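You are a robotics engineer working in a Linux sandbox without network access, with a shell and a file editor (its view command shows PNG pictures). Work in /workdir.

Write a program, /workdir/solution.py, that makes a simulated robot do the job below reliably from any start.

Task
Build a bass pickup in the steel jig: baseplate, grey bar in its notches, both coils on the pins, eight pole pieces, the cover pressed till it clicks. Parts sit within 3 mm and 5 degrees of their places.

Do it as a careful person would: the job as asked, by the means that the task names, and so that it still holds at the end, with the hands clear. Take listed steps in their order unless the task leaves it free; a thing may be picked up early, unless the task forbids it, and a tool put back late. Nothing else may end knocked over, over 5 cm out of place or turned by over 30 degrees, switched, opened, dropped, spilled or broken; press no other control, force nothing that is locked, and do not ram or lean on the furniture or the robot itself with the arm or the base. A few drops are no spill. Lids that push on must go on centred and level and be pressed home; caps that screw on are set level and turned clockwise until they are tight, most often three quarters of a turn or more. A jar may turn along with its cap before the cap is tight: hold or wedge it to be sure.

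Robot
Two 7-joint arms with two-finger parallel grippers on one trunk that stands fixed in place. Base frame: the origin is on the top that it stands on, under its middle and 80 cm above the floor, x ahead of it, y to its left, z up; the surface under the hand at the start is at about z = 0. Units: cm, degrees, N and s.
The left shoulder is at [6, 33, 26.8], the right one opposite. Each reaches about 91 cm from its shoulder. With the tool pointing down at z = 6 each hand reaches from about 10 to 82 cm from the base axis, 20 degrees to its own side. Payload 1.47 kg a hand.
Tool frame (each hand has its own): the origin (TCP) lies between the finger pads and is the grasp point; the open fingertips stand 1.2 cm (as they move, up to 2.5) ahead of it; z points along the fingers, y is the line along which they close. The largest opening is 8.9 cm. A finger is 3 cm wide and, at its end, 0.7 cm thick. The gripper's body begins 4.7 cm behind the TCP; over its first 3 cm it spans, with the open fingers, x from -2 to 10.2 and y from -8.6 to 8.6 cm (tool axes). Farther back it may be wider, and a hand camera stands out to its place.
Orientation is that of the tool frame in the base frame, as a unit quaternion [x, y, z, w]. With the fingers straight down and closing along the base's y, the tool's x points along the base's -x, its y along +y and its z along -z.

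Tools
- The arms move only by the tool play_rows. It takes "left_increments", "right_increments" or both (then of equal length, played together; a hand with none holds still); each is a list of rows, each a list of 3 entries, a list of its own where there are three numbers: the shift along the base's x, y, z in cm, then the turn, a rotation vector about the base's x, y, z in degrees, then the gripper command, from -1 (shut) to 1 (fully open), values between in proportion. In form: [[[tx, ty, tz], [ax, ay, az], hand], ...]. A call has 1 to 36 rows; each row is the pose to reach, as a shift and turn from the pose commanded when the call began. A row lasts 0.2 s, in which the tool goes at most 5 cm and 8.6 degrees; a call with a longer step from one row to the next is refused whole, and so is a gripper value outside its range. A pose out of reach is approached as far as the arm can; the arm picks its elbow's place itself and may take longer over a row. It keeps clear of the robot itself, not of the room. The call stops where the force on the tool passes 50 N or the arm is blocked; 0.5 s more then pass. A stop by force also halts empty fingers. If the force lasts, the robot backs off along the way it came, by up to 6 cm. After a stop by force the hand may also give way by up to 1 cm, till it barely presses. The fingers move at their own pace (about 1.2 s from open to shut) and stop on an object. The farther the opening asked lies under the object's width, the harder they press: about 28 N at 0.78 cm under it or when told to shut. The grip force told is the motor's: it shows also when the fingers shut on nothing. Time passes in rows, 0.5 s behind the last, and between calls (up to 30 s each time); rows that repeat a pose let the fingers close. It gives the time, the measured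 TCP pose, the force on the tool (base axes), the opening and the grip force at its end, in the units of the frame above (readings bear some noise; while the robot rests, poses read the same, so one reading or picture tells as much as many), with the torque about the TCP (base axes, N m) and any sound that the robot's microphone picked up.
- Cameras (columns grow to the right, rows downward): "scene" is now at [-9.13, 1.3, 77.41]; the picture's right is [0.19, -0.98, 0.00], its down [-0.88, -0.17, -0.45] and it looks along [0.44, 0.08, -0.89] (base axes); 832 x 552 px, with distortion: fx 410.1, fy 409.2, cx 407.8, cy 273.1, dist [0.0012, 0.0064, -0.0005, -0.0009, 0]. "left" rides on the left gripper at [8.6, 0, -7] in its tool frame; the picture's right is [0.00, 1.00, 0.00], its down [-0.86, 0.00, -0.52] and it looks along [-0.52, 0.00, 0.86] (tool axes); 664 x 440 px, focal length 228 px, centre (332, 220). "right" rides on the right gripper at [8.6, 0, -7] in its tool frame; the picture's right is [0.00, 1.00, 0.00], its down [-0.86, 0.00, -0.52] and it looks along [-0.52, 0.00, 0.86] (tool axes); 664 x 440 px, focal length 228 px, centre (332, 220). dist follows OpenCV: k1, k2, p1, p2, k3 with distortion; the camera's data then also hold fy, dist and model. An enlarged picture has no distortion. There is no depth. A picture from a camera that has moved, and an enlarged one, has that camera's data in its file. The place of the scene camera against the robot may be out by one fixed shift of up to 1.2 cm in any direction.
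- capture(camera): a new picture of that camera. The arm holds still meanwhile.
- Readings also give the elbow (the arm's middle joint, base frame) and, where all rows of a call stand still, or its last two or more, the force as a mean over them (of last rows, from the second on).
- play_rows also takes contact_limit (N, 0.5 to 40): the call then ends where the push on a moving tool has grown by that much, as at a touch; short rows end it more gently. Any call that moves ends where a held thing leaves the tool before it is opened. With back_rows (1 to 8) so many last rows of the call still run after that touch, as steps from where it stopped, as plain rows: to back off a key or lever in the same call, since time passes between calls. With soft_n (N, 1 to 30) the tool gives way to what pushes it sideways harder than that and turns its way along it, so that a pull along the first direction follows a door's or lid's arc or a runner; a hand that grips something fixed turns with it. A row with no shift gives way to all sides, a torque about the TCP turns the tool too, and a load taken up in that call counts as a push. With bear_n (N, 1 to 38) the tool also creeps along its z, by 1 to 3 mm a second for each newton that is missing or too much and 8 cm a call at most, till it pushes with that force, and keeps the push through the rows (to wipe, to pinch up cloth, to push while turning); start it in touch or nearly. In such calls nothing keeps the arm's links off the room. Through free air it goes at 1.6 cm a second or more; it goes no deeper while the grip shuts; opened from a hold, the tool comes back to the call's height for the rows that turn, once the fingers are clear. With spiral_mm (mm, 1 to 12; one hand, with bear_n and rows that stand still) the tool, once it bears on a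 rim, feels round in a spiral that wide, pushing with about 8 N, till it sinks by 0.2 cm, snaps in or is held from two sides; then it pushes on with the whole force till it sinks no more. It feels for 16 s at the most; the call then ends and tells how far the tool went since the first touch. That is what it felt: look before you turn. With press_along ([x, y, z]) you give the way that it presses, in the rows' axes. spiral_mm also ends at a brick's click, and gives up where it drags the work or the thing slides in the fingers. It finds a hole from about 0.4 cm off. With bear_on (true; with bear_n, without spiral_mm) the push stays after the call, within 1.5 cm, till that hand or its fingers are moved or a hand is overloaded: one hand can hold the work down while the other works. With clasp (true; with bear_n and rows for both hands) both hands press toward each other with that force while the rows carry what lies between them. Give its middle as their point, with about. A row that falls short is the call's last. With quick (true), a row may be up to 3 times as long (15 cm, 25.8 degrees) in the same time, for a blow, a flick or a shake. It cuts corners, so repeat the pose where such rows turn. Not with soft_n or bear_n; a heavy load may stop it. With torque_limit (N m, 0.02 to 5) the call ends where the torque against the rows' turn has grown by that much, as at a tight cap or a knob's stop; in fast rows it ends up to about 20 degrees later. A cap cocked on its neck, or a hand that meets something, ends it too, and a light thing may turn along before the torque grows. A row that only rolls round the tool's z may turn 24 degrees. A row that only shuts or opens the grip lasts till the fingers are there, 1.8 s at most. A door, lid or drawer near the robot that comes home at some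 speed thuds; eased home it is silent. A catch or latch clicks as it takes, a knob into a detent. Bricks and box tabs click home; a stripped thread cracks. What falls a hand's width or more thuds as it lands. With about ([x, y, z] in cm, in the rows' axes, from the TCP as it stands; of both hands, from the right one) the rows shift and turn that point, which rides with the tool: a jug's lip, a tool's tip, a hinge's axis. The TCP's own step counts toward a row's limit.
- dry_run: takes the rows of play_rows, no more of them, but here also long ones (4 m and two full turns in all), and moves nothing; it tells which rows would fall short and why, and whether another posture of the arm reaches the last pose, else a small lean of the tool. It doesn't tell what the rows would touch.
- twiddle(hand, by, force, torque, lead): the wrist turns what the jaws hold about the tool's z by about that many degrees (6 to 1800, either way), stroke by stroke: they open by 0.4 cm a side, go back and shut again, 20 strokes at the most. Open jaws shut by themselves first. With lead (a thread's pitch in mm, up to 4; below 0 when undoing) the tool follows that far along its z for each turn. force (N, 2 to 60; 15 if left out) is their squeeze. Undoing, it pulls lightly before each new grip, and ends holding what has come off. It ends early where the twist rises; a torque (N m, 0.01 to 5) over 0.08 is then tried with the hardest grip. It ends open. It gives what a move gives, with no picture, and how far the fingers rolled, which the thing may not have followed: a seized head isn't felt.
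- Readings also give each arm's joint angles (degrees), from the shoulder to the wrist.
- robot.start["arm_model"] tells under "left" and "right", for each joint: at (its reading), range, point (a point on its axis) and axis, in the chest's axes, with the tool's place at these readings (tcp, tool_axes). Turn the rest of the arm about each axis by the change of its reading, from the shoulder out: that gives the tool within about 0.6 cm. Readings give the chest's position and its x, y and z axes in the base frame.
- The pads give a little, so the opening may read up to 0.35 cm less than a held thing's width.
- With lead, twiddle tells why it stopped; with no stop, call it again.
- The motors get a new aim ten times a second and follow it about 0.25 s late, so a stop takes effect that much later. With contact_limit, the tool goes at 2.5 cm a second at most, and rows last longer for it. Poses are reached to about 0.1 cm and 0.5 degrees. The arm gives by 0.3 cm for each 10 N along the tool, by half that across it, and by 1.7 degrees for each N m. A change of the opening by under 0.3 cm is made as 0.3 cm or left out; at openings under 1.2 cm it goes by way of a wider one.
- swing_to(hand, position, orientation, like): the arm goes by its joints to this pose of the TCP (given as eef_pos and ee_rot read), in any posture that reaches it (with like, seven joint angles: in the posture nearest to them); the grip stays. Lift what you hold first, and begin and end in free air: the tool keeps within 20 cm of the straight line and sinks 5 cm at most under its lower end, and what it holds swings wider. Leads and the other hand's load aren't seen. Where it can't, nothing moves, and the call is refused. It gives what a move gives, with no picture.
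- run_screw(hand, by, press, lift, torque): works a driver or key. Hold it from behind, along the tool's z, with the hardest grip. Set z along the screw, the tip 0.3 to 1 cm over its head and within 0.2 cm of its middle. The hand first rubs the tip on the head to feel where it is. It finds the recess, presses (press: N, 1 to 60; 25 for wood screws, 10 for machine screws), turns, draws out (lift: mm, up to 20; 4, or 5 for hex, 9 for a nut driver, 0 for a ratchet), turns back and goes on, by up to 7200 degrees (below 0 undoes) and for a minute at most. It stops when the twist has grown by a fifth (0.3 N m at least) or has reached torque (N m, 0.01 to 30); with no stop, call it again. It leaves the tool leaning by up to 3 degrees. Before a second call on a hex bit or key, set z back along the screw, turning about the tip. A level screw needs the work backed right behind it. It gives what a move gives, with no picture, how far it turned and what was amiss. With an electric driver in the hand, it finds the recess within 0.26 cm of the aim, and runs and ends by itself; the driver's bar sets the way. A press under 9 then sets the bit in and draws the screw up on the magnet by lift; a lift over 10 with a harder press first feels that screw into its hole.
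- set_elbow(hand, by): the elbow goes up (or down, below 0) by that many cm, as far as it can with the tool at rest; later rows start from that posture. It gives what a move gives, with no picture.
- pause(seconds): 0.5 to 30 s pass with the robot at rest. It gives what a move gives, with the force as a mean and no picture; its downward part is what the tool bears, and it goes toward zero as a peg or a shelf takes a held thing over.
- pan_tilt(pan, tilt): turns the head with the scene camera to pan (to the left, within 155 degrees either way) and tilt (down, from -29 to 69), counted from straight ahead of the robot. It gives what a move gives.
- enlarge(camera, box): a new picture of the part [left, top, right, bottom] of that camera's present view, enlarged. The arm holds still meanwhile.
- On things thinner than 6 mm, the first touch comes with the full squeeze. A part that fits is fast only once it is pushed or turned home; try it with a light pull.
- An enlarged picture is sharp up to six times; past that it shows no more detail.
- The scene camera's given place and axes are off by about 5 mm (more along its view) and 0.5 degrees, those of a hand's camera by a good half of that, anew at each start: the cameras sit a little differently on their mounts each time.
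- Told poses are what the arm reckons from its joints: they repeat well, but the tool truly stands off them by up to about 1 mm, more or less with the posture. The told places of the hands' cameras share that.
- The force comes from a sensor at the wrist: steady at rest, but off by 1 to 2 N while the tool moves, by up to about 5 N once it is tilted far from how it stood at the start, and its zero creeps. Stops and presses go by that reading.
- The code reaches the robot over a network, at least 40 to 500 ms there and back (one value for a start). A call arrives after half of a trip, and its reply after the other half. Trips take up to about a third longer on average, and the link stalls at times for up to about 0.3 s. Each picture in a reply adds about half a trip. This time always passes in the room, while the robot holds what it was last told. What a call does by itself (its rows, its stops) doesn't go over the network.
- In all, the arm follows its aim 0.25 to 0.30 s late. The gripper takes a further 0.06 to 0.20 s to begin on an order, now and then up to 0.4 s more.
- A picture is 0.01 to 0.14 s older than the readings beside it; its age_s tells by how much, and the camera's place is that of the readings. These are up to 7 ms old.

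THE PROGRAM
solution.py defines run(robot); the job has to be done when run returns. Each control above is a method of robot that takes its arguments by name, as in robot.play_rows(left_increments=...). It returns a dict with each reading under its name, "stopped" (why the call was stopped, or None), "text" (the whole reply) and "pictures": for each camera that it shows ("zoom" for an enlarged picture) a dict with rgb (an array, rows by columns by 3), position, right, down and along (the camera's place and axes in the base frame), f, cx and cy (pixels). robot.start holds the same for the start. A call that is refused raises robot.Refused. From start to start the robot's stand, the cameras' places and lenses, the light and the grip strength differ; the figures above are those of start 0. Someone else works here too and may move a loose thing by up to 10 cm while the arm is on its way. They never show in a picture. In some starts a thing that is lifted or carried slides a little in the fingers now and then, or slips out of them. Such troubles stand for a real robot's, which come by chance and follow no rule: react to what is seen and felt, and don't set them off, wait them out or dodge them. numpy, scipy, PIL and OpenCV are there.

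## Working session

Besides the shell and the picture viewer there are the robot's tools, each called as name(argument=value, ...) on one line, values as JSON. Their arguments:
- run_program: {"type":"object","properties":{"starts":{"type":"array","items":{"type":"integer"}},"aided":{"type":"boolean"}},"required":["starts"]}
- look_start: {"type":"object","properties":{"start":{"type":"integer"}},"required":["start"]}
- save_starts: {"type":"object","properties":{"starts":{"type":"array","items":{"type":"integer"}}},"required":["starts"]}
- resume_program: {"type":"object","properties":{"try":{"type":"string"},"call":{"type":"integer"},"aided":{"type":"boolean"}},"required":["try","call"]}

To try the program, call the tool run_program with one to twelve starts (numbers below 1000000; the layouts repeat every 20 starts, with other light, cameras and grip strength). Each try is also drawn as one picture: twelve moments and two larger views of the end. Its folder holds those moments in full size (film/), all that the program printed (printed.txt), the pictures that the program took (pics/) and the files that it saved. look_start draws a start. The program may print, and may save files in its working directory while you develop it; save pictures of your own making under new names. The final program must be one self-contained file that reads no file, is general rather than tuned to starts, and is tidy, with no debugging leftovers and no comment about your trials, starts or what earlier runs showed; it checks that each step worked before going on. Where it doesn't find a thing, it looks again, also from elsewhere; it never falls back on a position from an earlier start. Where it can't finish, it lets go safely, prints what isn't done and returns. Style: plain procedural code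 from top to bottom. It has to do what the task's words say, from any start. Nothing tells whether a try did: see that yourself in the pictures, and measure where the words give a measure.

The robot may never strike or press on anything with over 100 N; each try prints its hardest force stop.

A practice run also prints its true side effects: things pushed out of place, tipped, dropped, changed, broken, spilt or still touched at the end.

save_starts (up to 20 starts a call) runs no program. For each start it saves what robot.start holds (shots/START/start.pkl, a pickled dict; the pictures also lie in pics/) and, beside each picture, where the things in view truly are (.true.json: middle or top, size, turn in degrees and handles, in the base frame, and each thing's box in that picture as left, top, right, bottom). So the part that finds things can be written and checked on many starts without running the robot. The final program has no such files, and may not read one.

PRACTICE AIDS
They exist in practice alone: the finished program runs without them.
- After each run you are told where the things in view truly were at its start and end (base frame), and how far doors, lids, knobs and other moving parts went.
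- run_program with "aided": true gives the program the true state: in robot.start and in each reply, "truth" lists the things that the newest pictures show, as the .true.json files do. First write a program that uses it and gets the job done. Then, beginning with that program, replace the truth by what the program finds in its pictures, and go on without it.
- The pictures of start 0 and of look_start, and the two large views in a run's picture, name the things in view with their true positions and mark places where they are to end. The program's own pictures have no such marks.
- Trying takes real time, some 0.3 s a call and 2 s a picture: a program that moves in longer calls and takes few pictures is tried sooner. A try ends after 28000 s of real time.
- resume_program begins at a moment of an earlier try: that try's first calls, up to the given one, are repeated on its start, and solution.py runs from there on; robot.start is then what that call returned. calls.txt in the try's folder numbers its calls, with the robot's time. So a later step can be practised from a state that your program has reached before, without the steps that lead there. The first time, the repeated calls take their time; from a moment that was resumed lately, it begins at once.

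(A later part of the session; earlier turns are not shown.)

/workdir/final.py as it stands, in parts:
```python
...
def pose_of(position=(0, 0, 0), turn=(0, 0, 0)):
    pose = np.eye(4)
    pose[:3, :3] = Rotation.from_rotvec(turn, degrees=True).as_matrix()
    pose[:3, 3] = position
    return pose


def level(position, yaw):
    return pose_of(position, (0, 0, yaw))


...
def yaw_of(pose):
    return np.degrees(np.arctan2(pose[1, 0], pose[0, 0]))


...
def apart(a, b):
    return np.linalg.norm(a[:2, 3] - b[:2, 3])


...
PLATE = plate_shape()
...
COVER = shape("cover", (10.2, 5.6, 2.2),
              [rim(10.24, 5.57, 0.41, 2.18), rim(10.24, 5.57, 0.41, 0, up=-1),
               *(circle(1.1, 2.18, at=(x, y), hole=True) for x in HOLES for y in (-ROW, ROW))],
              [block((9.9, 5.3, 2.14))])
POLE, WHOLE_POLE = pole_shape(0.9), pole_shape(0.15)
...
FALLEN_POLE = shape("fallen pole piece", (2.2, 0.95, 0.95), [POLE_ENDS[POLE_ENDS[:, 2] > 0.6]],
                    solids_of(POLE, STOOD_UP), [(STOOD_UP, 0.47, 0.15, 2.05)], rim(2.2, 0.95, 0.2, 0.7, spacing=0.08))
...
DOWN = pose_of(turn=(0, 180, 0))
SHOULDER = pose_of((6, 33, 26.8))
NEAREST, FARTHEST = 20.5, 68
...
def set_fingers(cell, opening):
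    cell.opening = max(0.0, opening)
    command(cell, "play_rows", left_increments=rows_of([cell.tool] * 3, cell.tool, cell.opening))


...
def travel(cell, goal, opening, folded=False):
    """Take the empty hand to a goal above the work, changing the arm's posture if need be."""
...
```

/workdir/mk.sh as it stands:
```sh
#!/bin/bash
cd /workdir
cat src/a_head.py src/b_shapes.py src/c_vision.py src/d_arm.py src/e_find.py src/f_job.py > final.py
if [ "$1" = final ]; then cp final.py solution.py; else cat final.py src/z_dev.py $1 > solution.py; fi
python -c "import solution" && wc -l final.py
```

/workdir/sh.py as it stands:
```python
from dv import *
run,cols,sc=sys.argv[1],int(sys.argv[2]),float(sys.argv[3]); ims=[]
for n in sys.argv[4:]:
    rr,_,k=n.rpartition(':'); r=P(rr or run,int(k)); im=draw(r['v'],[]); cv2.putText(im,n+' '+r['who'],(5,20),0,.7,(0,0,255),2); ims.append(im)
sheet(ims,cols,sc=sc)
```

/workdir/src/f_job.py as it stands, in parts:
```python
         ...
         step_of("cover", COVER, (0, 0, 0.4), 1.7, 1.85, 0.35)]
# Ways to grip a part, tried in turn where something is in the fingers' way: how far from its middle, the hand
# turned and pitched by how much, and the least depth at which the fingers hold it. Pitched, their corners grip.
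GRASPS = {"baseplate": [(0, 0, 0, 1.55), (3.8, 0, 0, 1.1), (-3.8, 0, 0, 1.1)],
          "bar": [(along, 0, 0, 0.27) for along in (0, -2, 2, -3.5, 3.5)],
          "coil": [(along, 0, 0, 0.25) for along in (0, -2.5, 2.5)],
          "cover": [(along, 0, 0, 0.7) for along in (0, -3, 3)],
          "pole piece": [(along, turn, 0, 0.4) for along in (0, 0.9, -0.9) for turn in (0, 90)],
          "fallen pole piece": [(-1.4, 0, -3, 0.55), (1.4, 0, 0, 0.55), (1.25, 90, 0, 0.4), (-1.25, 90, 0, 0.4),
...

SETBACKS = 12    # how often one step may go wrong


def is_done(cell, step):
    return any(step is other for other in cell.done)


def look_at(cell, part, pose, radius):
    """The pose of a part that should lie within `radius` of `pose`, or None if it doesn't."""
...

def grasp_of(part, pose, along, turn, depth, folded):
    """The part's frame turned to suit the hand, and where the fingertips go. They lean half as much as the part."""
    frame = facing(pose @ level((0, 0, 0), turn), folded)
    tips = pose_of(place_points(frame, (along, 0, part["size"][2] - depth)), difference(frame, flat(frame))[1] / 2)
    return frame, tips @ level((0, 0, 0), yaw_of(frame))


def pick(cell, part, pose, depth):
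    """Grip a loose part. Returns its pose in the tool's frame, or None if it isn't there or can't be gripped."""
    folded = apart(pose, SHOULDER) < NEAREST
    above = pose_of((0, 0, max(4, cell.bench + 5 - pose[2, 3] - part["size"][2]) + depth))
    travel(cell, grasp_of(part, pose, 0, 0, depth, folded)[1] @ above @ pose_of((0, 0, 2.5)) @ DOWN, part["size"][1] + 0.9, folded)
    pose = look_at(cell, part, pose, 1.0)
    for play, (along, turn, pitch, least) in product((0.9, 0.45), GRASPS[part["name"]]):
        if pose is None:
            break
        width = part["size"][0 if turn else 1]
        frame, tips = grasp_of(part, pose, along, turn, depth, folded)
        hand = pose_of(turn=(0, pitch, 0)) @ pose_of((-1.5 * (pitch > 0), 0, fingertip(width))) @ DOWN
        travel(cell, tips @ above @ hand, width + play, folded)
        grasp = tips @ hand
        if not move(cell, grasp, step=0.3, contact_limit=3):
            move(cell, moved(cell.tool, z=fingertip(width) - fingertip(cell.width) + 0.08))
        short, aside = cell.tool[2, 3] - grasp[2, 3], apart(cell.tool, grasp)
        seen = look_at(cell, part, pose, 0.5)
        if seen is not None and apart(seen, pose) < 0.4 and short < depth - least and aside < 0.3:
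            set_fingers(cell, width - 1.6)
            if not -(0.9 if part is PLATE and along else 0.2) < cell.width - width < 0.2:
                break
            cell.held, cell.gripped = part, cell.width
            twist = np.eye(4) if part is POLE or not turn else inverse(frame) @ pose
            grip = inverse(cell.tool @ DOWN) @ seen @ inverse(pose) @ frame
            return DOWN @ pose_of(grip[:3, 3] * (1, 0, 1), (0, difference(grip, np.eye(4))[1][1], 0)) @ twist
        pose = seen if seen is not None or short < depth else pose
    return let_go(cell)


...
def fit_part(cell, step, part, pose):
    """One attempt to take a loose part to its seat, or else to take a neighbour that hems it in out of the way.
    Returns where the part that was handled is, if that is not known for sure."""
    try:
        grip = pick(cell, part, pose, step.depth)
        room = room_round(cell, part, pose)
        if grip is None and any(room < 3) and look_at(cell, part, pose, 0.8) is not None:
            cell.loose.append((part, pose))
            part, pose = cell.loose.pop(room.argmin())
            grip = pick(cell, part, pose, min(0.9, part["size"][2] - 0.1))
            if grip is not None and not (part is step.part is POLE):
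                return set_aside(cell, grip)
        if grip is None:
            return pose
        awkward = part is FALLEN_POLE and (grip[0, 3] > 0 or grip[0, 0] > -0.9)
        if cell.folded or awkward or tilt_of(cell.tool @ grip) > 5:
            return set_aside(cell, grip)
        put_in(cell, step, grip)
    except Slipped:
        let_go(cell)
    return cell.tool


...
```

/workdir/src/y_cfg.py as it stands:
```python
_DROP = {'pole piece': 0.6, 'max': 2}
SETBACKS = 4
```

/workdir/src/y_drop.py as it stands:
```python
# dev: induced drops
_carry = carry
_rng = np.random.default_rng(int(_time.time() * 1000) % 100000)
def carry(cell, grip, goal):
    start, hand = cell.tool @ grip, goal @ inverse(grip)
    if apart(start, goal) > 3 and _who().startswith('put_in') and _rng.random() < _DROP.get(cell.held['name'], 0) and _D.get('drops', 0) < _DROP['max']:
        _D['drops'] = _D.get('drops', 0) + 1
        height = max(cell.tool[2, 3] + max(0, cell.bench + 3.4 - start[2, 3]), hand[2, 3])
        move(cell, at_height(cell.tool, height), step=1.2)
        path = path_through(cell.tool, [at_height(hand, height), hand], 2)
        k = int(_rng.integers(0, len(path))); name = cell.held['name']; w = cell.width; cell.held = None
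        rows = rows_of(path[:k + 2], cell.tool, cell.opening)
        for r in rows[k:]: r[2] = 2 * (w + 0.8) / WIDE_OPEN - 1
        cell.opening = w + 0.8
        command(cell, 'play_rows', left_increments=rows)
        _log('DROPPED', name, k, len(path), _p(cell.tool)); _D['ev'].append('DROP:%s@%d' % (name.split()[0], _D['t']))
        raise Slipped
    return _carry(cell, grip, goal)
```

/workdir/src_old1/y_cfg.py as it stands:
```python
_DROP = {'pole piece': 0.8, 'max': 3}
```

```bash
cd /workdir && awk '$1>=450 && $1<=775' runs/025_start0/log.txt | grep -v "found\|travel\|look_at\|   pole " | cut -c1-175 | head -100
```

```text
454    . pick<fit_part  (28.43 -1.83 4.88 y-175.5 t0.2) w 3.14 F [0.1, 0.6, 0.4] 17 force on the tool changed  [31, 10, 26, 140, -8, 31, 68]
454    . pick<fit_part  (28.43 -1.82 4.98 y-175.5 t0.1) w 3.14 F [0.0, 0.3, -0.2]   [31, 10, 26, 140, -8, 31, 68]
463    . pick<fit_part  (27.20 -1.54 4.76 y93.8 t35.2) w 1.82 F [-0.6, 0.9, 0.3] 17 force on the tool changed  [57, 5, 2, 150, 111, 16, -135]
464    . pick<fit_part  (27.21 -1.56 4.86 y93.8 t35.2) w 1.82 F [-0.3, 0.2, -0.6]   [57, 4, 2, 150, 111, 16, -135]
470    . pick<fit_part  (27.25 -0.79 4.60 y94.9 t35.1) w 1.82 F [-0.4, 0.0, 0.1]   [56, 4, 3, 151, 113, 16, -137]
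472    . set_fingers<pick  (27.23 -0.78 4.60 y94.9 t35.1) w 0.93 F [-0.1, 0.0, 0.0]   [56, 4, 3, 151, 113, 16, -137]
474    . carry<carry  (27.17 -0.73 9.75 y94.9 t35.0) w 0.93 F [0.2, 0.1, -0.5]   [56, -8, 4, 155, 91, 15, -112]
477    . carry<carry  (31.73 22.04 9.73 y90.1 t35.2) w 0.93 F [-0.2, 0.3, -0.5]   [22, -25, -21, 168, 42, 42, -121]
484    . set_aside<fit_part  (31.77 22.08 4.59 y89.6 t34.8) w 0.93 F [0.3, 0.4, 0.1] 29 force on the tool changed  [30, -11, -26, 167, 59, 36, -139]
485    . set_fingers<let_go  (31.77 22.07 4.59 y90.0 t34.9) w 1.79 F [0.0, 0.1, -0.3]   [30, -10, -26, 166, 59, 36, -138]
487    . let_go<set_aside  (31.76 22.08 11.61 y89.9 t35.2) w 1.79 F [-0.6, 0.3, -0.5]   [20, -29, -21, 168, 37, 45, -116]
487 CHOSE fallen pole piece (31.77 20.98 1.60 y89.7 t0.0)
494    . pick<fit_part  (31.80 19.46 4.20 y89.8 t3.2) w 1.79 F [-0.4, 0.1, -0.5]   [10, -10, 21, 164, 2, 27, -62]
497    . set_fingers<pick  (31.79 19.47 4.19 y89.8 t3.2) w 0.93 F [-0.3, 0.2, -0.5]   [10, -10, 21, 164, 2, 27, -62]
499    . carry<carry  (31.80 19.45 10.59 y89.8 t3.2) w 0.93 F [-0.2, 0.3, -0.8]   [13, -23, 18, 161, 6, 43, -66]
501    . carry<carry  (29.47 5.92 10.47 y90.2 t2.8) w 0.93 F [0.0, 0.5, -0.2]   [18, -9, 32, 148, 5, 42, -44]
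502    . carry<carry  (29.47 5.90 12.46 y90.2 t3.3) w 0.93 F [0.0, 0.0, -0.2]   [19, -12, 31, 146, 6, 47, -44]
506    . carry<carry  (27.98 7.32 12.51 y2.6 t3.1) w 0.93 F [-0.1, 0.3, -0.4]   [32, -19, 19, 154, 5, 42, -131]
507    . carry<carry  (27.96 7.33 14.01 y2.6 t3.1) w 0.93 F [0.0, 0.1, -0.4]   [33, -21, 18, 153, 6, 45, -131]
511    . carry<carry  (31.58 7.50 9.69 y1.4 t86.8) w 0.93 F [0.3, 0.3, -0.3]   [18, 54, 8, 88, 28, 119, -157]
511 PIC 10 measure_grip<put_in
511   best measure_grip<put_in pole piece 0.84 (29.49 7.38 7.05 y2.8 t0.8) d [ 0.02 -0.01 -0.  ] [ 0.1 -0.8  0. ]
513    . lower_into<lower_into  (31.64 7.42 8.67 y1.1 t87.3) w 0.93 F [0.3, 0.4, -0.2]   [18, 56, 8, 86, 28, 119, -157]
517    . lower_into<lower_into  (31.62 7.48 7.28 y1.3 t87.8) w 0.93 F [0.4, 0.3, 0.4] 19 force on the tool changed  [18, 58, 7, 85, 28, 119, -158]
517 LOWER pole piece 3 True off [-0.   -0.02  0.76] 
519    . set_fingers<let_go  (31.64 7.61 7.28 y1.3 t87.8) w 1.79 F [0.4, 1.1, 0.4]   [18, 58, 7, 86, 28, 119, -158]
520    . let_go<put_in  (31.61 7.56 11.61 y1.3 t87.7) w 1.79 F [-0.1, 0.4, 0.2]   [18, 52, 8, 88, 29, 121, -156]
524 PIC 11 inspect<build
526 PIC 12 inspect<build
526   fit inspect<build jig 0.89 (28.27 8.27 1.61 y90.3 t0.0) d [ 0.03 -0.04  0.01] [ 0. -0. -0.]
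526   best inspect<build stack 0.87 (28.25 8.28 3.46 y89.9 t0.0) d [-0.02 -0.02 -0.05] [0.  0.  0.1]
526 CHOSE pole piece (20.70 -8.24 1.60 y90.0 t0.0)
535    . pick<fit_part  (20.78 -8.38 5.38 y90.2 t0.3) w 1.79 F [-0.2, 0.1, -0.1]   [40, 14, 30, 134, -12, 34, -11]
537    . set_fingers<pick  (20.78 -8.38 5.36 y90.2 t0.3) w 0.96 F [-0.1, 0.0, 0.0]   [40, 14, 30, 134, -12, 34, -11]
539    . carry<put_in  (20.83 -8.39 10.78 y90.2 t0.3) w 0.96 F [-0.1, -0.1, -0.4]   [38, 6, 32, 133, -4, 43, -16]
540    . carry<put_in  (22.20 -4.91 10.75 y90.3 t0.3) w 1.79 F [0.1, 0.4, -0.5]   [36, 0, 31, 138, 0, 42, -23]
540 DROPPED pole piece 0 10 (22.20 -4.91 10.75 y-89.7 t0.3)
541    . set_fingers<let_go  (22.19 -4.93 10.75 y89.8 t0.4) w 2.72 F [-0.3, 0.5, -0.5]   [36, 0, 31, 138, 0, 42, -23]
542    . let_go<fit_part  (22.15 -4.88 11.74 y89.8 t0.4) w 2.72 F [-0.2, 0.3, -0.1]   [36, -1, 31, 138, 1, 43, -24]
544 PIC 15 overlook<search_area
546 PIC 16 overlook<search_area
547 PIC 17 overlook<search_area
559 PIC 18 overlook<confirm
562 PIC 19 overlook<confirm
563 PIC 20 overlook<confirm
563   best confirm<confirm pole piece 0.92 (21.50 -6.90 2.41 y90.0 t0.0) d [ 0.03 -0.08  0.16] [-0.  0. -0.]
563 CONFIRM pole piece weak 0.96 (21.50 -6.90 2.41 y90.0 t0.0)
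563 CHOSE pole piece (21.50 -6.90 2.41 y90.0 t0.0)
573    . pick<fit_part  (21.44 -6.83 6.21 y90.0 t0.5) w 1.89 F [-0.1, 0.4, 0.3]   [36, 10, 33, 138, -10, 34, -14]
575    . set_fingers<pick  (21.45 -6.84 6.23 y90.0 t0.5) w 0.96 F [-0.2, 0.4, 0.4]   [36, 10, 33, 138, -10, 34, -14]
577    . carry<put_in  (21.46 -6.81 10.82 y90.0 t0.5) w 0.96 F [-0.2, 0.1, -0.5]   [34, 3, 35, 136, -2, 41, -19]
578    . carry<put_in  (24.21 0.21 10.78 y89.8 t0.4) w 1.79 F [0.0, 0.4, -0.6]   [31, -8, 30, 146, 7, 40, -34]
578 DROPPED pole piece 2 9 (24.21 0.21 10.78 y-90.2 t0.4)
580    . set_fingers<let_go  (24.20 0.20 10.78 y89.9 t0.4) w 2.72 F [0.0, 0.1, -0.4]   [31, -8, 30, 146, 6, 40, -34]
581    . let_go<fit_part  (24.18 0.27 11.84 y89.9 t0.4) w 2.72 F [-0.1, 0.2, -0.7]   [31, -10, 30, 146, 7, 42, -35]
583 PIC 23 inspect<build
584 PIC 24 inspect<build
584   fit inspect<build jig 0.90 (28.27 8.27 1.61 y90.3 t0.0) d [ 0.   -0.    0.01] [ 0. -0.  0.]
584   best inspect<build stack 0.85 (28.25 8.27 3.47 y89.9 t0.0) d [-0.   -0.01  0.01] [ 0. -0.  0.]
588 PIC 25 overlook<search_area
590 PIC 26 overlook<search_area
592 PIC 27 overlook<search_area
612 PIC 28 overlook<confirm
614 PIC 29 overlook<confirm
616 PIC 30 overlook<confirm
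616   best confirm<confirm fallen pole piece 0.90 (24.28 -0.89 1.68 y35.6 t0.0) d [ 0.   -0.01  0.05] [ 0.  -0.   0.5]
616 CONFIRM fallen pole piece weak 0.70 (24.28 -0.89 1.60 y35.6 t0.0)
616 CHOSE fallen pole piece (24.28 -0.89 1.60 y35.6 t0.0)
627    . pick<fit_part  (25.50 0.01 6.38 y-144.5 t2.8) w 1.82 F [0.3, 0.7, 0.8] 11 force on the tool changed  [22, 2, 36, 147, 4, 32, 91]
628    . pick<fit_part  (25.46 -0.01 6.49 y-144.6 t2.9) w 1.82 F [-0.1, 0.0, -0.1]   [22, 1, 36, 147, 4, 32, 90]
634    . pick<fit_part  (23.10 -1.76 4.81 y-144.1 t0.1) w 1.82 F [0.4, 0.3, 1.0] 17 force on the tool changed  [25, 6, 38, 146, -8, 30, 105]
635    . pick<fit_part  (23.08 -1.74 4.84 y-144.1 t0.2) w 1.82 F [0.1, 0.3, -0.6]   [25, 6, 38, 146, -8, 30, 105]
642    . pick<fit_part  (23.48 0.09 6.26 y125.7 t0.1) w 3.14 F [-0.1, 0.6, 0.7] 12 force on the tool changed  [28, 0, 34, 149, 0, 32, 8]
643    . pick<fit_part  (23.46 0.08 6.37 y125.7 t0.1) w 3.14 F [0.1, 0.0, -0.6]   [28, 0, 34, 149, 1, 32, 7]
648    . pick<fit_part  (25.00 -1.85 4.86 y125.8 t0.6) w 3.14 F [-0.5, 0.0, 0.8] 17 force on the tool changed  [28, 8, 32, 144, -8, 31, 13]
650    . pick<fit_part  (25.01 -1.85 4.94 y125.8 t0.4) w 3.14 F [0.1, 0.0, -0.2]   [28, 7, 32, 144, -8, 31, 13]
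658    . pick<fit_part  (23.84 -1.17 5.40 y-143.9 t34.9) w 1.82 F [-0.3, -0.1, 0.1] 17 force on the tool changed  [36, 19, 43, 133, -51, 63, 152]
658    . pick<fit_part  (23.84 -1.16 5.41 y-143.9 t34.9) w 1.82 F [-0.3, -0.1, -0.2]   [36, 19, 43, 133, -51, 63, 152]
664    . pick<fit_part  (23.28 -1.50 5.21 y-144.6 t35.3) w 1.82 F [-0.2, 0.3, 0.4] 17 force on the tool changed  [37, 19, 43, 133, -51, 64, 152]
666    . pick<fit_part  (23.33 -1.51 5.28 y-144.8 t34.9) w 1.82 F [-0.4, 0.1, -0.7]   [37, 19, 43, 133, -51, 64, 151]
671    . pick<fit_part  (24.52 -0.78 5.81 y-144.4 t35.0) w 1.82 F [0.6, -0.4, 0.1] 15 force on the tool changed  [36, 17, 42, 134, -50, 62, 150]
672    . pick<fit_part  (24.48 -0.70 5.92 y-144.4 t34.9) w 1.82 F [-0.1, -0.8, -0.3]   [36, 17, 42, 134, -50, 62, 150]
680    . pick<fit_part  (24.01 -0.51 5.45 y125.3 t35.3) w 3.14 F [-0.3, -1.1, 0.7] 16 force on the tool changed  [40, 2, 19, 149, -158, 7, 161]
681    . pick<fit_part  (23.91 -0.49 5.52 y125.4 t35.2) w 3.14 F [0.0, 0.1, -0.6]   [40, 2, 19, 150, -157, 7, 161]
686    . pick<fit_part  (23.77 -0.23 5.94 y125.6 t35.0) w 3.14 F [-0.7, -0.7, -0.3] 14 force on the tool changed  [39, 0, 19, 150, -154, 6, 158]
687    . pick<fit_part  (23.80 -0.17 6.06 y125.5 t35.0) w 3.14 F [0.0, -0.6, 0.2]   [39, 0, 19, 150, -154, 6, 158]
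693    . pick<fit_part  (24.15 -0.66 5.28 y125.8 t34.8) w 3.14 F [-0.6, 0.5, 0.8] 17 force on the tool changed  [39, 2, 19, 149, -155, 7, 158]
694    . pick<fit_part  (24.19 -0.68 5.37 y125.7 t34.9) w 3.14 F [0.0, -0.1, -0.2]   [39, 2, 19, 149, -155, 7, 158]
701    . pick<fit_part  (25.54 0.08 6.36 y-144.7 t2.8) w 1.44 F [0.0, 0.0, 0.9] 12 force on the tool changed  [49, 1, 10, 147, 5, 32, 89]
702    . pick<fit_part  (25.51 0.07 6.47 y-144.7 t2.9) w 1.44 F [0.2, -0.1, 0.1]   [49, 1, 10, 147, 5, 32, 89]
707    . pick<fit_part  (23.19 -1.73 4.81 y-144.3 t0.1) w 1.44 F [0.6, -0.3, 0.6] 17 force on the tool changed  [50, 5, 13, 146, -2, 29, 101]
708    . pick<fit_part  (23.14 -1.68 4.90 y-144.3 t0.0) w 1.44 F [0.0, -0.1, -0.3]   [50, 5, 13, 146, -2, 29, 101]
715    . pick<fit_part  (23.53 0.19 6.29 y125.6 t0.1) w 2.62 F [-0.4, 0.6, 0.8] 12 force on the tool changed  [51, 0, 11, 149, 0, 32, 8]
716    . pick<fit_part  (23.51 0.18 6.41 y125.6 t0.0) w 2.62 F [0.1, 0.1, -0.2]   [51, 0, 11, 149, 0, 32, 7]
722    . pick<fit_part  (24.94 -1.86 4.90 y125.6 t0.1) w 2.62 F [0.2, 0.5, 0.3] 17 force on the tool changed  [50, 6, 11, 144, -2, 30, 9]
723    . pick<fit_part  (24.94 -1.88 4.99 y125.6 t0.0) w 2.62 F [0.3, 0.1, -0.2]   [50, 6, 11, 144, -2, 30, 9]
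731    . pick<fit_part  (23.94 -1.10 5.24 y-144.2 t35.0) w 1.41 F [0.1, -0.8, -0.4] 17 force on the tool changed  [55, 15, 23, 134, -46, 58, 148]
732    . pick<fit_part  (23.91 -1.05 5.32 y-144.2 t35.0) w 1.44 F [0.2, 0.3, -0.2]   [55, 15, 23, 134, -46, 58, 148]
738    . pick<fit_part  (23.37 -1.57 5.18 y-144.6 t35.1) w 1.44 F [-0.3, 0.1, 0.7] 17 force on the tool changed  [56, 16, 24, 133, -46, 59, 148]
739    . pick<fit_part  (23.37 -1.54 5.27 y-144.5 t35.0) w 1.44 F [-0.1, -0.2, -0.6]   [56, 15, 24, 134, -46, 59, 148]
```

```bash
cd /workdir && python - <<'E'
s=open('src/f_job.py').read()
a=s.index('# Ways to grip'); b=s.index('def is_done')
s=s[:a]+'''SETBACKS = 12    # how often one step may go wrong


'''+s[b:]
s=s.replace('''def grasp_of(''','''def ways_to_grip(cell, part, pose):
    """Grips to try in turn where something is in the fingers' way: how far from the part's middle, the hand
    turned and pitched by how much, and the least depth at which it holds. Pitched, the fingers' corners grip."""
    if part is FALLEN_POLE:
        square = [yaw_of(cell.jig) - yaw_of(pose) + turn for turn in (0, 90)]
        return [(-1.4, 0, -3, 0.55), (1.4, 0, 0, 0.55),
                *product((1.1, -1.1), square, [0], [0.5]), *product((0.15, 0.65, -0.35), square, [35], [0.7])]
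    if part is POLE:
        return list(product((0, 0.9, -0.9), (0, 90), [0], [0.4]))
    if part is PLATE:
        return [(0, 0, 0, 1.55), (3.8, 0, 0, 1.1), (-3.8, 0, 0, 1.1)]
    return [(share * part["size"][0], 0, 0, 0.7 if part is COVER else 0.26) for share in (0, -0.25, 0.25, -0.4, 0.4)]


def grasp_of(''')
s=s.replace('''product((0.9, 0.45), GRASPS[part["name"]]):
        if pose is None:
            break
        width = part["size"][0 if turn else 1]
''','''product((0.9, 0.45), ways_to_grip(cell, part, expected)):
        if pose is None:
            break
        width = np.abs(level((0, 0, 0), turn)[1, :2]) @ part["size"][:2]
''').replace('''def pick(cell, part, pose, depth):''','''def pick(cell, part, expected, depth):''').replace('''    folded = apart(pose, SHOULDER) < NEAREST
    above = pose_of((0, 0, max(4, cell.bench + 5 - pose[2, 3] - part["size"][2]) + depth))
    travel(cell, grasp_of(part, pose, 0, 0, depth, folded)[1] @ above @ pose_of((0, 0, 2.5)) @ DOWN, part["size"][1] + 0.9, folded)
    pose = look_at(cell, part, pose, 1.0)
''','''    folded = apart(expected, SHOULDER) < NEAREST
    above = pose_of((0, 0, max(4, cell.bench + 5 - expected[2, 3] - part["size"][2]) + depth))
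    travel(cell, grasp_of(part, expected, 0, 0, depth - 2.5, folded)[1] @ above @ DOWN, part["size"][1] + 0.9, folded)
    pose = look_at(cell, part, expected, 1.0)
''').replace('''            if not -(0.9 if part is PLATE and along else 0.2) < cell.width - width < 0.2:
''','''            if not part["size"][1] - (0.9 if part is PLATE and along else 0.2) < cell.width < width + 0.2:
''').replace('''            set_fingers(cell, width - 1.6)
''','''            set_fingers(cell, part["size"][1] - 1.6)
''').replace("(grip[0, 3] > 0 or grip[0, 0] > -0.9)","(grip[0, 3] > -1.25 or grip[0, 0] > -0.99)")
open('src/f_job.py','w').write(s)
E
grep "PIC" runs/025_start0/log.txt | awk '$1 ~ /^6[12]/'; grep " 6[12][0-9]\.[0-9] s" runs/025_start0/calls.txt
```

```text
612 PIC 28 overlook<confirm
614 PIC 29 overlook<confirm
616 PIC 30 overlook<confirm
622 PIC 31 look_at<pick
628 PIC 32 look_at<pick
317 611.6 s play_rows
318 611.8 s enlarge
319 614.2 s play_rows
320 614.4 s enlarge
321 616.1 s play_rows
322 616.3 s enlarge
323 622.3 s play_rows
324 622.5 s enlarge
325 624.1 s play_rows
326 627.1 s play_rows
327 628.0 s play_rows
328 628.1 s enlarge
329 629.7 s play_rows
```

```bash
cd /workdir && python mkres.py 025_start0 31 "cell.loose.append((FALLEN_POLE, level((24.28,-0.89,1.6),35.6)))" && printf "_DROP = {'pole piece': 0.6, 'max': 4}\nSETBACKS = 4\n" > src/y_cfg.py && ./mk.sh "src/y_drop.py src/y_res.py src/y_cfg.py"
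```

```text
1007 final.py
```

resume_program(try="025_start0", call=322)

```text
start 0: the program ran to its end; ended at 1312 s after 295 calls; force stops 0; side effects: none; picture: runs/026_start0/film.png
truly, at the start (base frame, cm): brass baseplate middle [34.7, 31.5, 2.5], turned -90.0 degrees; grey bar middle [20.8, 31.5, 2.6], turned -90.0 degrees; copper coil middle [26.7, 31.5, 2.2], turned -90.0 degrees; copper coil middle [31.7, 21.0, 2.2], turned 0.0 degrees; pole piece middle [20.7, -4.0, 2.7], turned -90.0 degrees; pole piece middle [20.7, -8.2, 2.7], turned -90.0 degrees; pole piece middle [20.7, -12.4, 2.7], turned -90.0 degrees; pole piece middle [20.7, -16.6, 2.7], turned -90.0 degrees; pole piece middle [24.9, -4.0, 2.7], turned -90.0 degrees; pole piece middle [24.9, -8.2, 2.7], turned -90.0 degrees; pole piece middle [24.9, -12.4, 2.7], turned -90.0 degrees; pole piece middle [24.9, -16.6, 2.7], turned -90.0 degrees; black pickup cover middle [33.0, -5.0, 2.7], turned 0.0 degrees; black neck bolt middle [45.0, 34.0, 4.0], turned -98.0 degrees; mahogany trial block middle [45.0, 34.0, 1.8], turned -98.0 degrees; pencil middle [47.5, 17.0, 0.8], turned -82.0 degrees
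truly, at the end (base frame, cm): brass baseplate middle [28.3, 8.2, 4.3], turned -90.0 degrees; copper coil middle [27.0, 8.2, 5.0], turned -90.0 degrees; copper coil middle [29.5, 8.2, 5.0], turned -90.0 degrees; pole piece middle [27.0, 5.4, 4.9], turned -91.0 degrees; pole piece middle [27.0, 7.3, 4.9], turned -117.0 degrees; pole piece middle [6.7, 14.5, 0.5], turned -179.0 degrees; pole piece middle [20.8, -16.8, 2.7], turned -90.0 degrees; pole piece middle [29.5, 5.4, 4.9], turned -88.0 degrees; pole piece middle [29.5, 7.3, 4.9], turned 57.0 degrees; pole piece middle [29.5, 9.2, 4.9], turned 110.0 degrees; pole piece middle [25.0, -16.8, 2.7], turned -90.0 degrees; black pickup cover middle [34.8, 31.7, 2.7], turned -91.0 degrees; steel pickup jig middle [28.3, 8.3, 2.7], turned -90.0 degrees; pickup assembly board middle [28.3, 8.3, 2.3], turned -90.0 degrees; cardboard sheet middle [33.8, 7.9, 0.2], turned -89.0 degrees; right bench drawer middle [12.2, -13.0, -12.2], slid to 0.0 (shut 0.0, open 34.0)
truly, parts that move: right bench drawer slides from 0 (shut) to 340 (open) mm: 0 at the start, 0 to 0 on the way, 0 at the end; drill chuck turns from 0 (shut) to 360 (open) degrees: -0.1 at the start, -0.1 to -0.1 on the way, -0.1 at the end; left bench drawer slides from 0 (shut) to 340 (open) mm: 0 at the start, 0 to 0 on the way, 0 at the end
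stuck the pole piece 6 doesn't go into its place
t 1312.3 real 967 pics 93 lost:pole piece@622 DROP:pole@696 lost:pole piece@699 pole3:FAIL pole3:FAIL lost:pole piece@777 pole3:spiral DROP:pole@967 lost:pole piece@973 DROP:pole@1018 lost:pole piece@1024 lost:pole piece@1211
```

```bash
cd /workdir && awk '$1<=830' runs/026_start0/log.txt | grep -v "found\|travel\|carry\|let_go" | grep -v "pole [5-8] " | cut -c1-150 | head -90
```

```text
0 CHOSE fallen pole piece (24.28 -0.89 1.60 y35.6 t0.0)
620 PIC 1 look_at<pick
620   best look_at<pick fallen pole piece 0.25 (24.51 -1.22 1.60 y39.5 t0.0) d [ 0.23 -0.33  0.  ] [ 0.  -0.   3.9]
627 PIC 2 overlook<search_area
629 PIC 3 overlook<search_area
631 PIC 4 overlook<search_area
648 PIC 5 overlook<confirm
650 PIC 6 overlook<confirm
652 PIC 7 overlook<confirm
652   best confirm<confirm pole piece 0.96 (20.80 -8.44 1.72 y90.0 t0.0) d [ 0.04 -0.03  0.1 ] [-0. -0.  0.]
652 CONFIRM pole piece weak 0.97 (20.80 -8.44 1.60 y90.0 t0.0)
652 CHOSE pole piece (20.80 -8.44 1.60 y90.0 t0.0)
655 PIC 8 look_at<pick
655   best look_at<pick pole piece 0.98 (20.79 -8.35 1.60 y90.0 t0.0) d [-0.01  0.08  0.  ] [-0.  0. -0.]
661    . pick<fit_part  (20.79 -8.37 5.38 y89.8 t0.5) w 1.89 F [-0.1, 0.1, -0.4]   [41, 14, 29, 134, -12, 35, -11]
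661 PIC 9 look_at<pick
661   best look_at<pick pole piece 0.97 (20.77 -8.33 1.60 y90.0 t0.0) d [-0.03  0.02  0.  ] [0. 0. 0.]
664    . set_fingers<pick  (20.80 -8.38 5.40 y89.8 t0.5) w 0.96 F [-0.1, 0.0, -0.2]   [41, 14, 29, 134, -12, 35, -11]
668 PIC 10 measure_grip<put_in
668   best measure_grip<put_in pole piece 0.89 (27.01 7.21 7.09 y90.0 t1.1) d [ 0.02 -0.1   0.1 ] [-0.8  0.8 -0. ]
670    . lower_into<lower_into  (26.95 7.34 9.62 y90.0 t1.2) w 0.96 F [-0.1, -0.1, 0.3]   [32, -14, 21, 155, 6, 39, -43]
675    . lower_into<lower_into  (26.90 7.25 8.23 y90.0 t1.6) w 0.96 F [0.2, 0.4, 1.2] 20 force on the tool changed  [31, -12, 22, 156, 5, 35, -42]
675 LOWER pole piece 4 True off [-0.   -0.08  0.66] 
679 PIC 11 inspect<build
681 PIC 12 inspect<build
681   fit inspect<build jig 0.88 (28.29 8.28 1.62 y90.4 t0.0) d [0.02 0.01 0.02] [ 0. -0.  0.]
681   best inspect<build stack 0.80 (28.28 8.28 3.50 y89.9 t0.0) d [0.01 0.01 0.02] [ 0.  -0.  -0.1]
681   pole 4 1 0.93 [-0.02 -0.04 -0.02] blue 2.96 [104 100  93] [32 32 31]
681   pole 1 1 0.88 [ 0.04  0.01 -0.01] blue 2.39 [82 72 60] [28 27 25]
681   pole 2 1 0.88 [-0.03  0.   -0.02] blue 3.19 [103  98  90] [31 29 28]
681   pole 3 0 0.39 [-0.03 -0.   -0.11] blue 1.03 [25 23 22] [24 23 21]
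681 CHOSE pole piece (24.90 -12.45 1.60 y90.0 t0.0)
685 PIC 13 look_at<pick
685   best look_at<pick pole piece 0.98 (24.99 -12.58 1.60 y90.0 t0.0) d [ 0.09 -0.13  0.  ] [-0. -0.  0.]
691    . pick<fit_part  (24.93 -12.59 5.35 y90.2 t0.4) w 1.79 F [-0.2, -0.3, -0.4]   [41, 22, 27, 122, -16, 39, -11]
691 PIC 14 look_at<pick
691   best look_at<pick pole piece 0.99 (24.98 -12.54 1.60 y90.0 t0.0) d [-0.01  0.04  0.  ] [ 0.  0. -0.]
693    . set_fingers<pick  (24.94 -12.61 5.39 y90.0 t0.3) w 0.96 F [0.0, 0.2, -0.3]   [41, 22, 27, 122, -16, 39, -11]
697 DROPPED pole piece 4 12 (27.50 -1.69 10.79 y-90.0 t0.6)
701 PIC 15 overlook<search_area
702 PIC 16 overlook<search_area
704 PIC 17 overlook<search_area
724 PIC 18 overlook<confirm
726 PIC 19 overlook<confirm
727 PIC 20 overlook<confirm
727   best confirm<confirm fallen pole piece 0.70 (28.23 -4.85 1.56 y1.8 t0.4) d [ 0.    0.09 -0.2 ] [-0.   0.4  1. ]
727 CONFIRM fallen pole piece weak 0.69 (28.23 -4.85 1.60 y1.8 t0.0)
727 CHOSE fallen pole piece (28.23 -4.85 1.60 y1.8 t0.0)
733 PIC 21 look_at<pick
733   best look_at<pick fallen pole piece 0.88 (28.19 -4.69 1.60 y1.6 t0.0) d [-0.04  0.16  0.  ] [-0.   0.  -0.2]
739    . pick<fit_part  (29.66 -4.73 4.22 y-178.2 t2.7) w 1.82 F [0.0, 0.2, -0.1]   [36, 16, 21, 133, -6, 34, 63]
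739 PIC 22 look_at<pick
739   best look_at<pick fallen pole piece 1.00 (28.14 -4.67 1.60 y1.6 t0.0) d [-0.04  0.02  0.  ] [-0.   0.  -0.1]
741    . set_fingers<pick  (29.66 -4.73 4.23 y-178.2 t2.7) w 0.96 F [-0.1, 0.4, -0.1]   [36, 16, 21, 133, -6, 34, 63]
756 PIC 23 measure_grip<put_in
756   best measure_grip<put_in pole piece 0.77 (29.66 7.23 7.14 y2.7 t0.1) d [ 0.11 -0.03  0.05] [-0.1  0.1 -0. ]
758    . lower_into<lower_into  (31.49 7.46 9.15 y1.3 t87.1) w 0.93 F [-0.3, 0.3, 1.3] 6 force on the tool changed   [26, 55, -3, 87, 33, 122, -163]
758 LOWER pole piece 3 False off [-0.08 -0.    2.68] 
761 PIC 24 measure_grip<put_in
761   best measure_grip<put_in pole piece 0.80 (29.45 7.34 6.98 y2.5 t0.3) d [-0.06 -0.02 -0.07] [ 0.1 -0.4  0. ]
763    . lower_into<lower_into  (31.62 7.45 9.13 y4.8 t87.3) w 0.93 F [0.3, 0.3, 2.2] 5 force on the tool changed   [26, 55, -2, 86, 32, 122, -162]
763 LOWER pole piece 3 False off [-0.02 -0.03  2.61] 
774    . set_aside<put_in  (31.67 19.35 4.21 y89.8 t2.4) w 0.93 F [-0.3, 0.5, 0.3] 28 force on the tool changed  [30, -10, -1, 164, -5, 27, -57]
779 PIC 25 overlook<search_area
780 PIC 26 overlook<search_area
782 PIC 27 overlook<search_area
814 PIC 28 overlook<search_area
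816 PIC 29 overlook<search_area
818 PIC 30 overlook<search_area
```

```bash
cd /workdir && python sh.py 026_start0 3 0.7 1 11 12 23 26 29; awk '$1>830' runs/026_start0/log.txt | grep  "CONFIRM\|CHOSE\|LOWER\|DROP\|pole 3" | cut -c1-150 | head -50
```

```text
864 CONFIRM fallen pole piece weak 0.81 (30.30 7.21 5.81 y172.4 t0.0)
864 CHOSE fallen pole piece (30.30 7.21 5.81 y172.4 t0.0)
900 LOWER pole piece 3 True off [0.3  0.03 0.78] SPIRAL from [-0.    0.05  1.96]
909   pole 3 1 0.90 [ 0.04  0.02 -0.03] blue 2.31 [85 73 57] [29 27 24]
909 CHOSE fallen pole piece (31.73 20.87 1.60 y89.8 t0.0)
942 LOWER pole piece 5 True off [ 0.05 -0.02  0.85] 
951   pole 3 1 0.91 [ 0.02  0.02 -0.02] blue 2.61 [88 75 62] [29 27 24]
951 CHOSE pole piece (20.71 -12.44 1.60 y90.0 t0.0)
968 DROPPED pole piece 7 13 (25.46 3.80 10.80 y-90.0 t0.5)
974   pole 3 1 0.91 [ 0.02  0.01 -0.01] blue 2.19 [77 66 49] [26 25 22]
1004 CONFIRM pole piece weak 0.93 (24.73 0.67 2.52 y90.0 t0.0)
1004 CHOSE pole piece (24.73 0.67 2.52 y90.0 t0.0)
1019 DROPPED pole piece 3 6 (27.01 9.21 10.75 y-89.8 t0.3)
1024   pole 3 1 0.93 [ 0.02  0.01 -0.01] blue 2.08 [87 75 57] [32 30 27]
1129 CONFIRM fallen pole piece weak 0.79 (5.21 14.25 0.03 y88.3 t0.0)
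1129 CHOSE fallen pole piece (5.21 14.25 0.03 y88.3 t0.0)
1196 CHOSE fallen pole piece (6.49 14.42 1.60 y88.2 t0.0)
1249 CONFIRM fallen pole piece weak 0.73 (6.65 14.49 0.07 y90.1 t0.0)
1249 CHOSE fallen pole piece (6.65 14.49 0.07 y90.1 t0.0)
```

View /workdir/v/a.png

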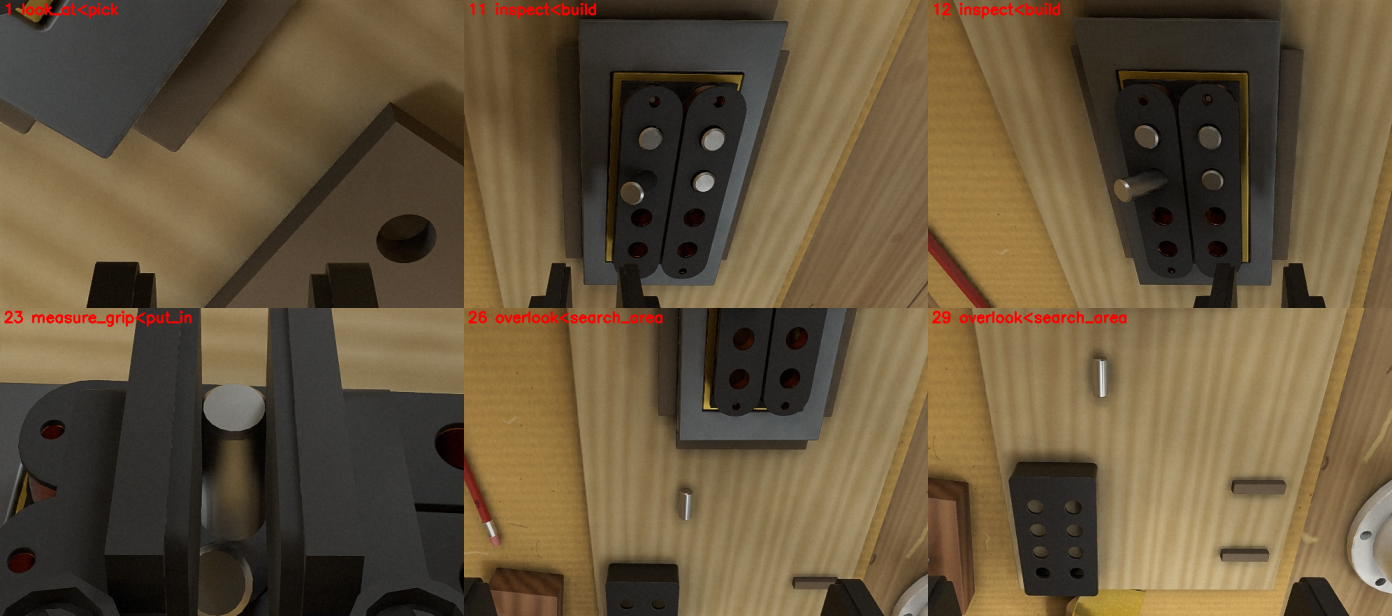

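```bash
cd /workdir && awk '$1>=1129 && $1<=1215' runs/026_start0/log.txt | grep -v "found\|PIC" | cut -c1-190 | head -50
```

```text
1129    . travel<overlook  (12.13 11.39 11.46 y90.1 t0.4) w 8.9 F [-0.2, -0.2, -0.2]   [59, -46, 18, 172, 17, 53, -28]
1129   best confirm<confirm fallen pole piece 0.81 (5.21 14.25 0.03 y88.3 t0.3) d [-0.11  0.14 -0.18] [ 0.3 -0.   0.6]
1129 CONFIRM fallen pole piece weak 0.79 (5.21 14.25 0.03 y88.3 t0.0)
1129 CHOSE fallen pole piece (5.21 14.25 0.03 y88.3 t0.0)
1132    . travel<travel  (33.99 27.98 19.04 y89.7 t0.2) w 1.89 F [-0.8, -0.1, -0.5]   [34, -38, -22, 154, -15, 63, -67]
1137    . swing<travel swing_to (34.03 27.97 18.96 y-90.0 t0.2) w 1.89 F [0.2, -0.5, -0.7]   [97, -21, -72, 129, 156, -60, -52]
1139    . travel<pick  (13.76 18.38 18.96 y-91.1 t0.4) w 1.89 F [0.0, -0.6, 0.1]   [88, -29, -17, 150, 170, -59, -13]
1139   best look_at<pick fallen pole piece 0.86 (5.27 14.27 0.03 y88.4 t0.0) d [0.07 0.02 0.  ] [-0.   0.   0.2]
1140    . travel<pick  (13.77 18.37 18.95 y-91.3 t0.3) w 1.89 F [-0.4, -0.3, 0.0]   [88, -29, -17, 150, 170, -59, -13]
1144    . pick<fit_part  (12.94 18.13 17.34 y-91.3 t0.3) w 1.89 F [-0.4, -0.3, -0.7]   [123, -39, -36, 154, 155, -61, 15]
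1145    . pick<fit_part  (12.94 18.12 17.35 y-91.3 t0.3) w 1.89 F [-0.3, -0.4, -0.6]   [123, -39, -36, 154, 155, -61, 15]
1145   best look_at<pick fallen pole piece 0.84 (5.26 14.23 0.03 y88.6 t0.0) d [-0.01 -0.03  0.  ] [-0.  -0.   0.2]
1146    . travel<pick  (12.94 18.12 17.35 y-91.3 t0.3) w 1.89 F [-0.3, -0.3, -0.4]   [123, -39, -36, 154, 155, -61, 15]
1154    . pick<fit_part  (8.21 14.86 8.33 y-91.3 t0.3) w 1.89 F [0.0, -0.2, -0.2]   [135, -16, -43, 156, 162, -37, 17]
1159    . pick<fit_part  (5.89 13.41 4.04 y-91.3 t0.4) w 1.89 F [0.0, -0.2, -0.1]   [166, -2, -75, 154, 176, -26, 4]
1159   best look_at<pick fallen pole piece 0.86 (5.19 14.20 0.03 y88.4 t0.0) d [-0.07 -0.03  0.  ] [-0.  -0.  -0.3]
1161    . travel<pick  (5.12 13.02 9.16 y-89.7 t0.3) w 1.89 F [-0.6, -0.4, 0.1]   [152, -16, -50, 153, 160, -39, 29]
1165    . pick<fit_part  (5.22 13.27 4.21 y-89.4 t0.4) w 1.89 F [-0.3, -0.4, 0.2]   [162, -2, -68, 154, 176, -26, 8]
1165   best look_at<pick fallen pole piece 0.88 (5.19 14.16 0.03 y88.0 t0.0) d [-0.   -0.04  0.  ] [-0.   0.  -0.4]
1169    . travel<pick  (6.31 14.13 9.12 y0.2 t0.3) w 3.07 F [-0.3, -0.3, -0.1]   [127, -13, -32, 154, 168, -38, 106]
1174    . pick<fit_part  (6.27 14.33 3.36 y0.2 t0.2) w 3.07 F [-0.6, -0.1, -0.5]   [169, -2, -79, 156, 176, -24, 94]
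1174   best look_at<pick fallen pole piece 0.96 (5.25 14.16 0.04 y88.1 t0.0) d [0.07 0.   0.  ] [0. 0. 0.]
1179    . travel<pick  (5.25 15.21 9.11 y-89.7 t0.0) w 1.89 F [-0.3, -0.1, -0.2]   [167, -31, -56, 160, 143, -46, 54]
1184    . pick<fit_part  (5.21 15.28 2.65 y-89.7 t0.3) w 1.89 F [-0.4, -0.1, -0.5]   [176, -1, -82, 158, 176, -22, 9]
1184   best look_at<pick fallen pole piece 0.90 (5.17 14.15 0.04 y88.5 t0.0) d [-0.09 -0.01  0.  ] [-0.   0.   0.4]
1186    . set_fingers<pick  (5.21 15.31 2.66 y-89.7 t0.0) w 0.93 F [-0.4, -0.1, -0.4]   [176, -2, -82, 158, 176, -22, 9]
1188    . carry<carry  (5.25 15.27 7.59 y-89.6 t0.2) w 0.93 F [-0.3, -0.3, -0.2]   [150, -17, -47, 158, 158, -36, 33]
1189    . carry<carry  (6.39 15.56 7.59 y-89.6 t0.0) w 0.93 F [-0.4, -0.9, -0.5]   [148, -19, -48, 159, 156, -36, 32]
1190    . set_aside<fit_part  (6.48 15.58 7.58 y-89.7 t0.0) w 0.93 F [-0.5, -0.3, -0.4]   [148, -19, -48, 159, 156, -36, 32]
1191    . set_aside<fit_part  (6.48 15.58 7.58 y-89.7 t0.0) w 0.93 F [-0.4, -0.5, -0.6]   [148, -19, -48, 159, 156, -36, 32]
1192    . set_aside<fit_part  (6.48 15.58 7.58 y-89.7 t0.0) w 0.93 F [-0.4, -0.4, -0.6]   [148, -19, -48, 159, 156, -36, 32]
1194    . set_aside<fit_part  (6.48 15.58 7.58 y-89.7 t0.0) w 0.93 F [-0.7, -0.3, -0.5]   [148, -19, -48, 159, 156, -36, 32]
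1195    . set_fingers<let_go  (6.48 15.58 7.57 y-89.7 t0.0) w 1.79 F [-0.6, -0.3, -0.5]   [148, -19, -48, 159, 156, -36, 32]
1196    . let_go<set_aside  (6.50 15.64 11.60 y-89.7 t0.2) w 1.79 F [-0.1, -0.7, -0.3]   [155, -33, -48, 158, 148, -50, 45]
1196 CHOSE fallen pole piece (6.49 14.42 1.60 y88.2 t0.0)
1198    . travel<pick  (6.50 14.35 9.15 y-91.7 t0.1) w 1.79 F [-0.1, -0.5, 0.1]   [160, -26, -56, 157, 147, -43, 41]
1198   best look_at<pick fallen pole piece 0.60 (6.55 15.33 1.60 y86.1 t0.0) d [ 0.07  0.9  -0.  ] [ 0.  -0.  -2.1]
1199    . travel<pick  (6.58 15.70 9.12 y-93.2 t1.5) w 1.79 F [-0.7, -0.1, -0.2]   [155, -30, -49, 161, 145, -43, 43]
1200    . pick<fit_part  (6.58 15.71 8.99 y-93.2 t1.5) w 1.79 F [-0.6, -0.2, 0.0]   [155, -30, -49, 161, 145, -43, 43]
1200   best look_at<pick fallen pole piece 0.60 (6.57 15.51 1.60 y86.6 t0.0) d [ 0.02  0.18 -0.  ] [ 0.  -0.   0.6]
1202    . travel<pick  (6.46 14.11 9.12 y-93.2 t0.4) w 1.79 F [-0.4, -0.2, -0.1]   [163, -28, -57, 157, 145, -44, 42]
1206    . pick<fit_part  (6.47 14.11 4.15 y-93.3 t0.3) w 1.79 F [-0.4, -0.3, 0.3]   [175, -12, -77, 157, 155, -28, 28]
1206   best look_at<pick fallen pole piece 0.55 (6.57 15.66 1.60 y85.4 t0.0) d [ 0.    0.16 -0.  ] [ 0.  -0.  -1.2]
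1208    . set_fingers<pick  (6.47 14.13 4.16 y-93.3 t0.2) w 0.0 F [-0.4, -0.3, 0.3]   [175, -12, -77, 157, 155, -28, 28]
1210    . set_fingers<let_go  (6.47 14.13 4.15 y-93.3 t0.2) w 0.99 F [-0.5, -0.1, 0.3]   [175, -12, -77, 157, 155, -28, 28]
1211    . let_go<pick  (6.49 14.18 11.58 y-93.2 t0.2) w 0.99 F [-0.5, -0.3, -0.7]   [153, -27, -49, 155, 153, -47, 33]
1212    . travel<travel  (7.48 14.62 19.06 y-93.3 t0.2) w 8.13 F [-0.3, -0.4, -0.1]   [150, -38, -41, 149, 153, -65, 35]
```

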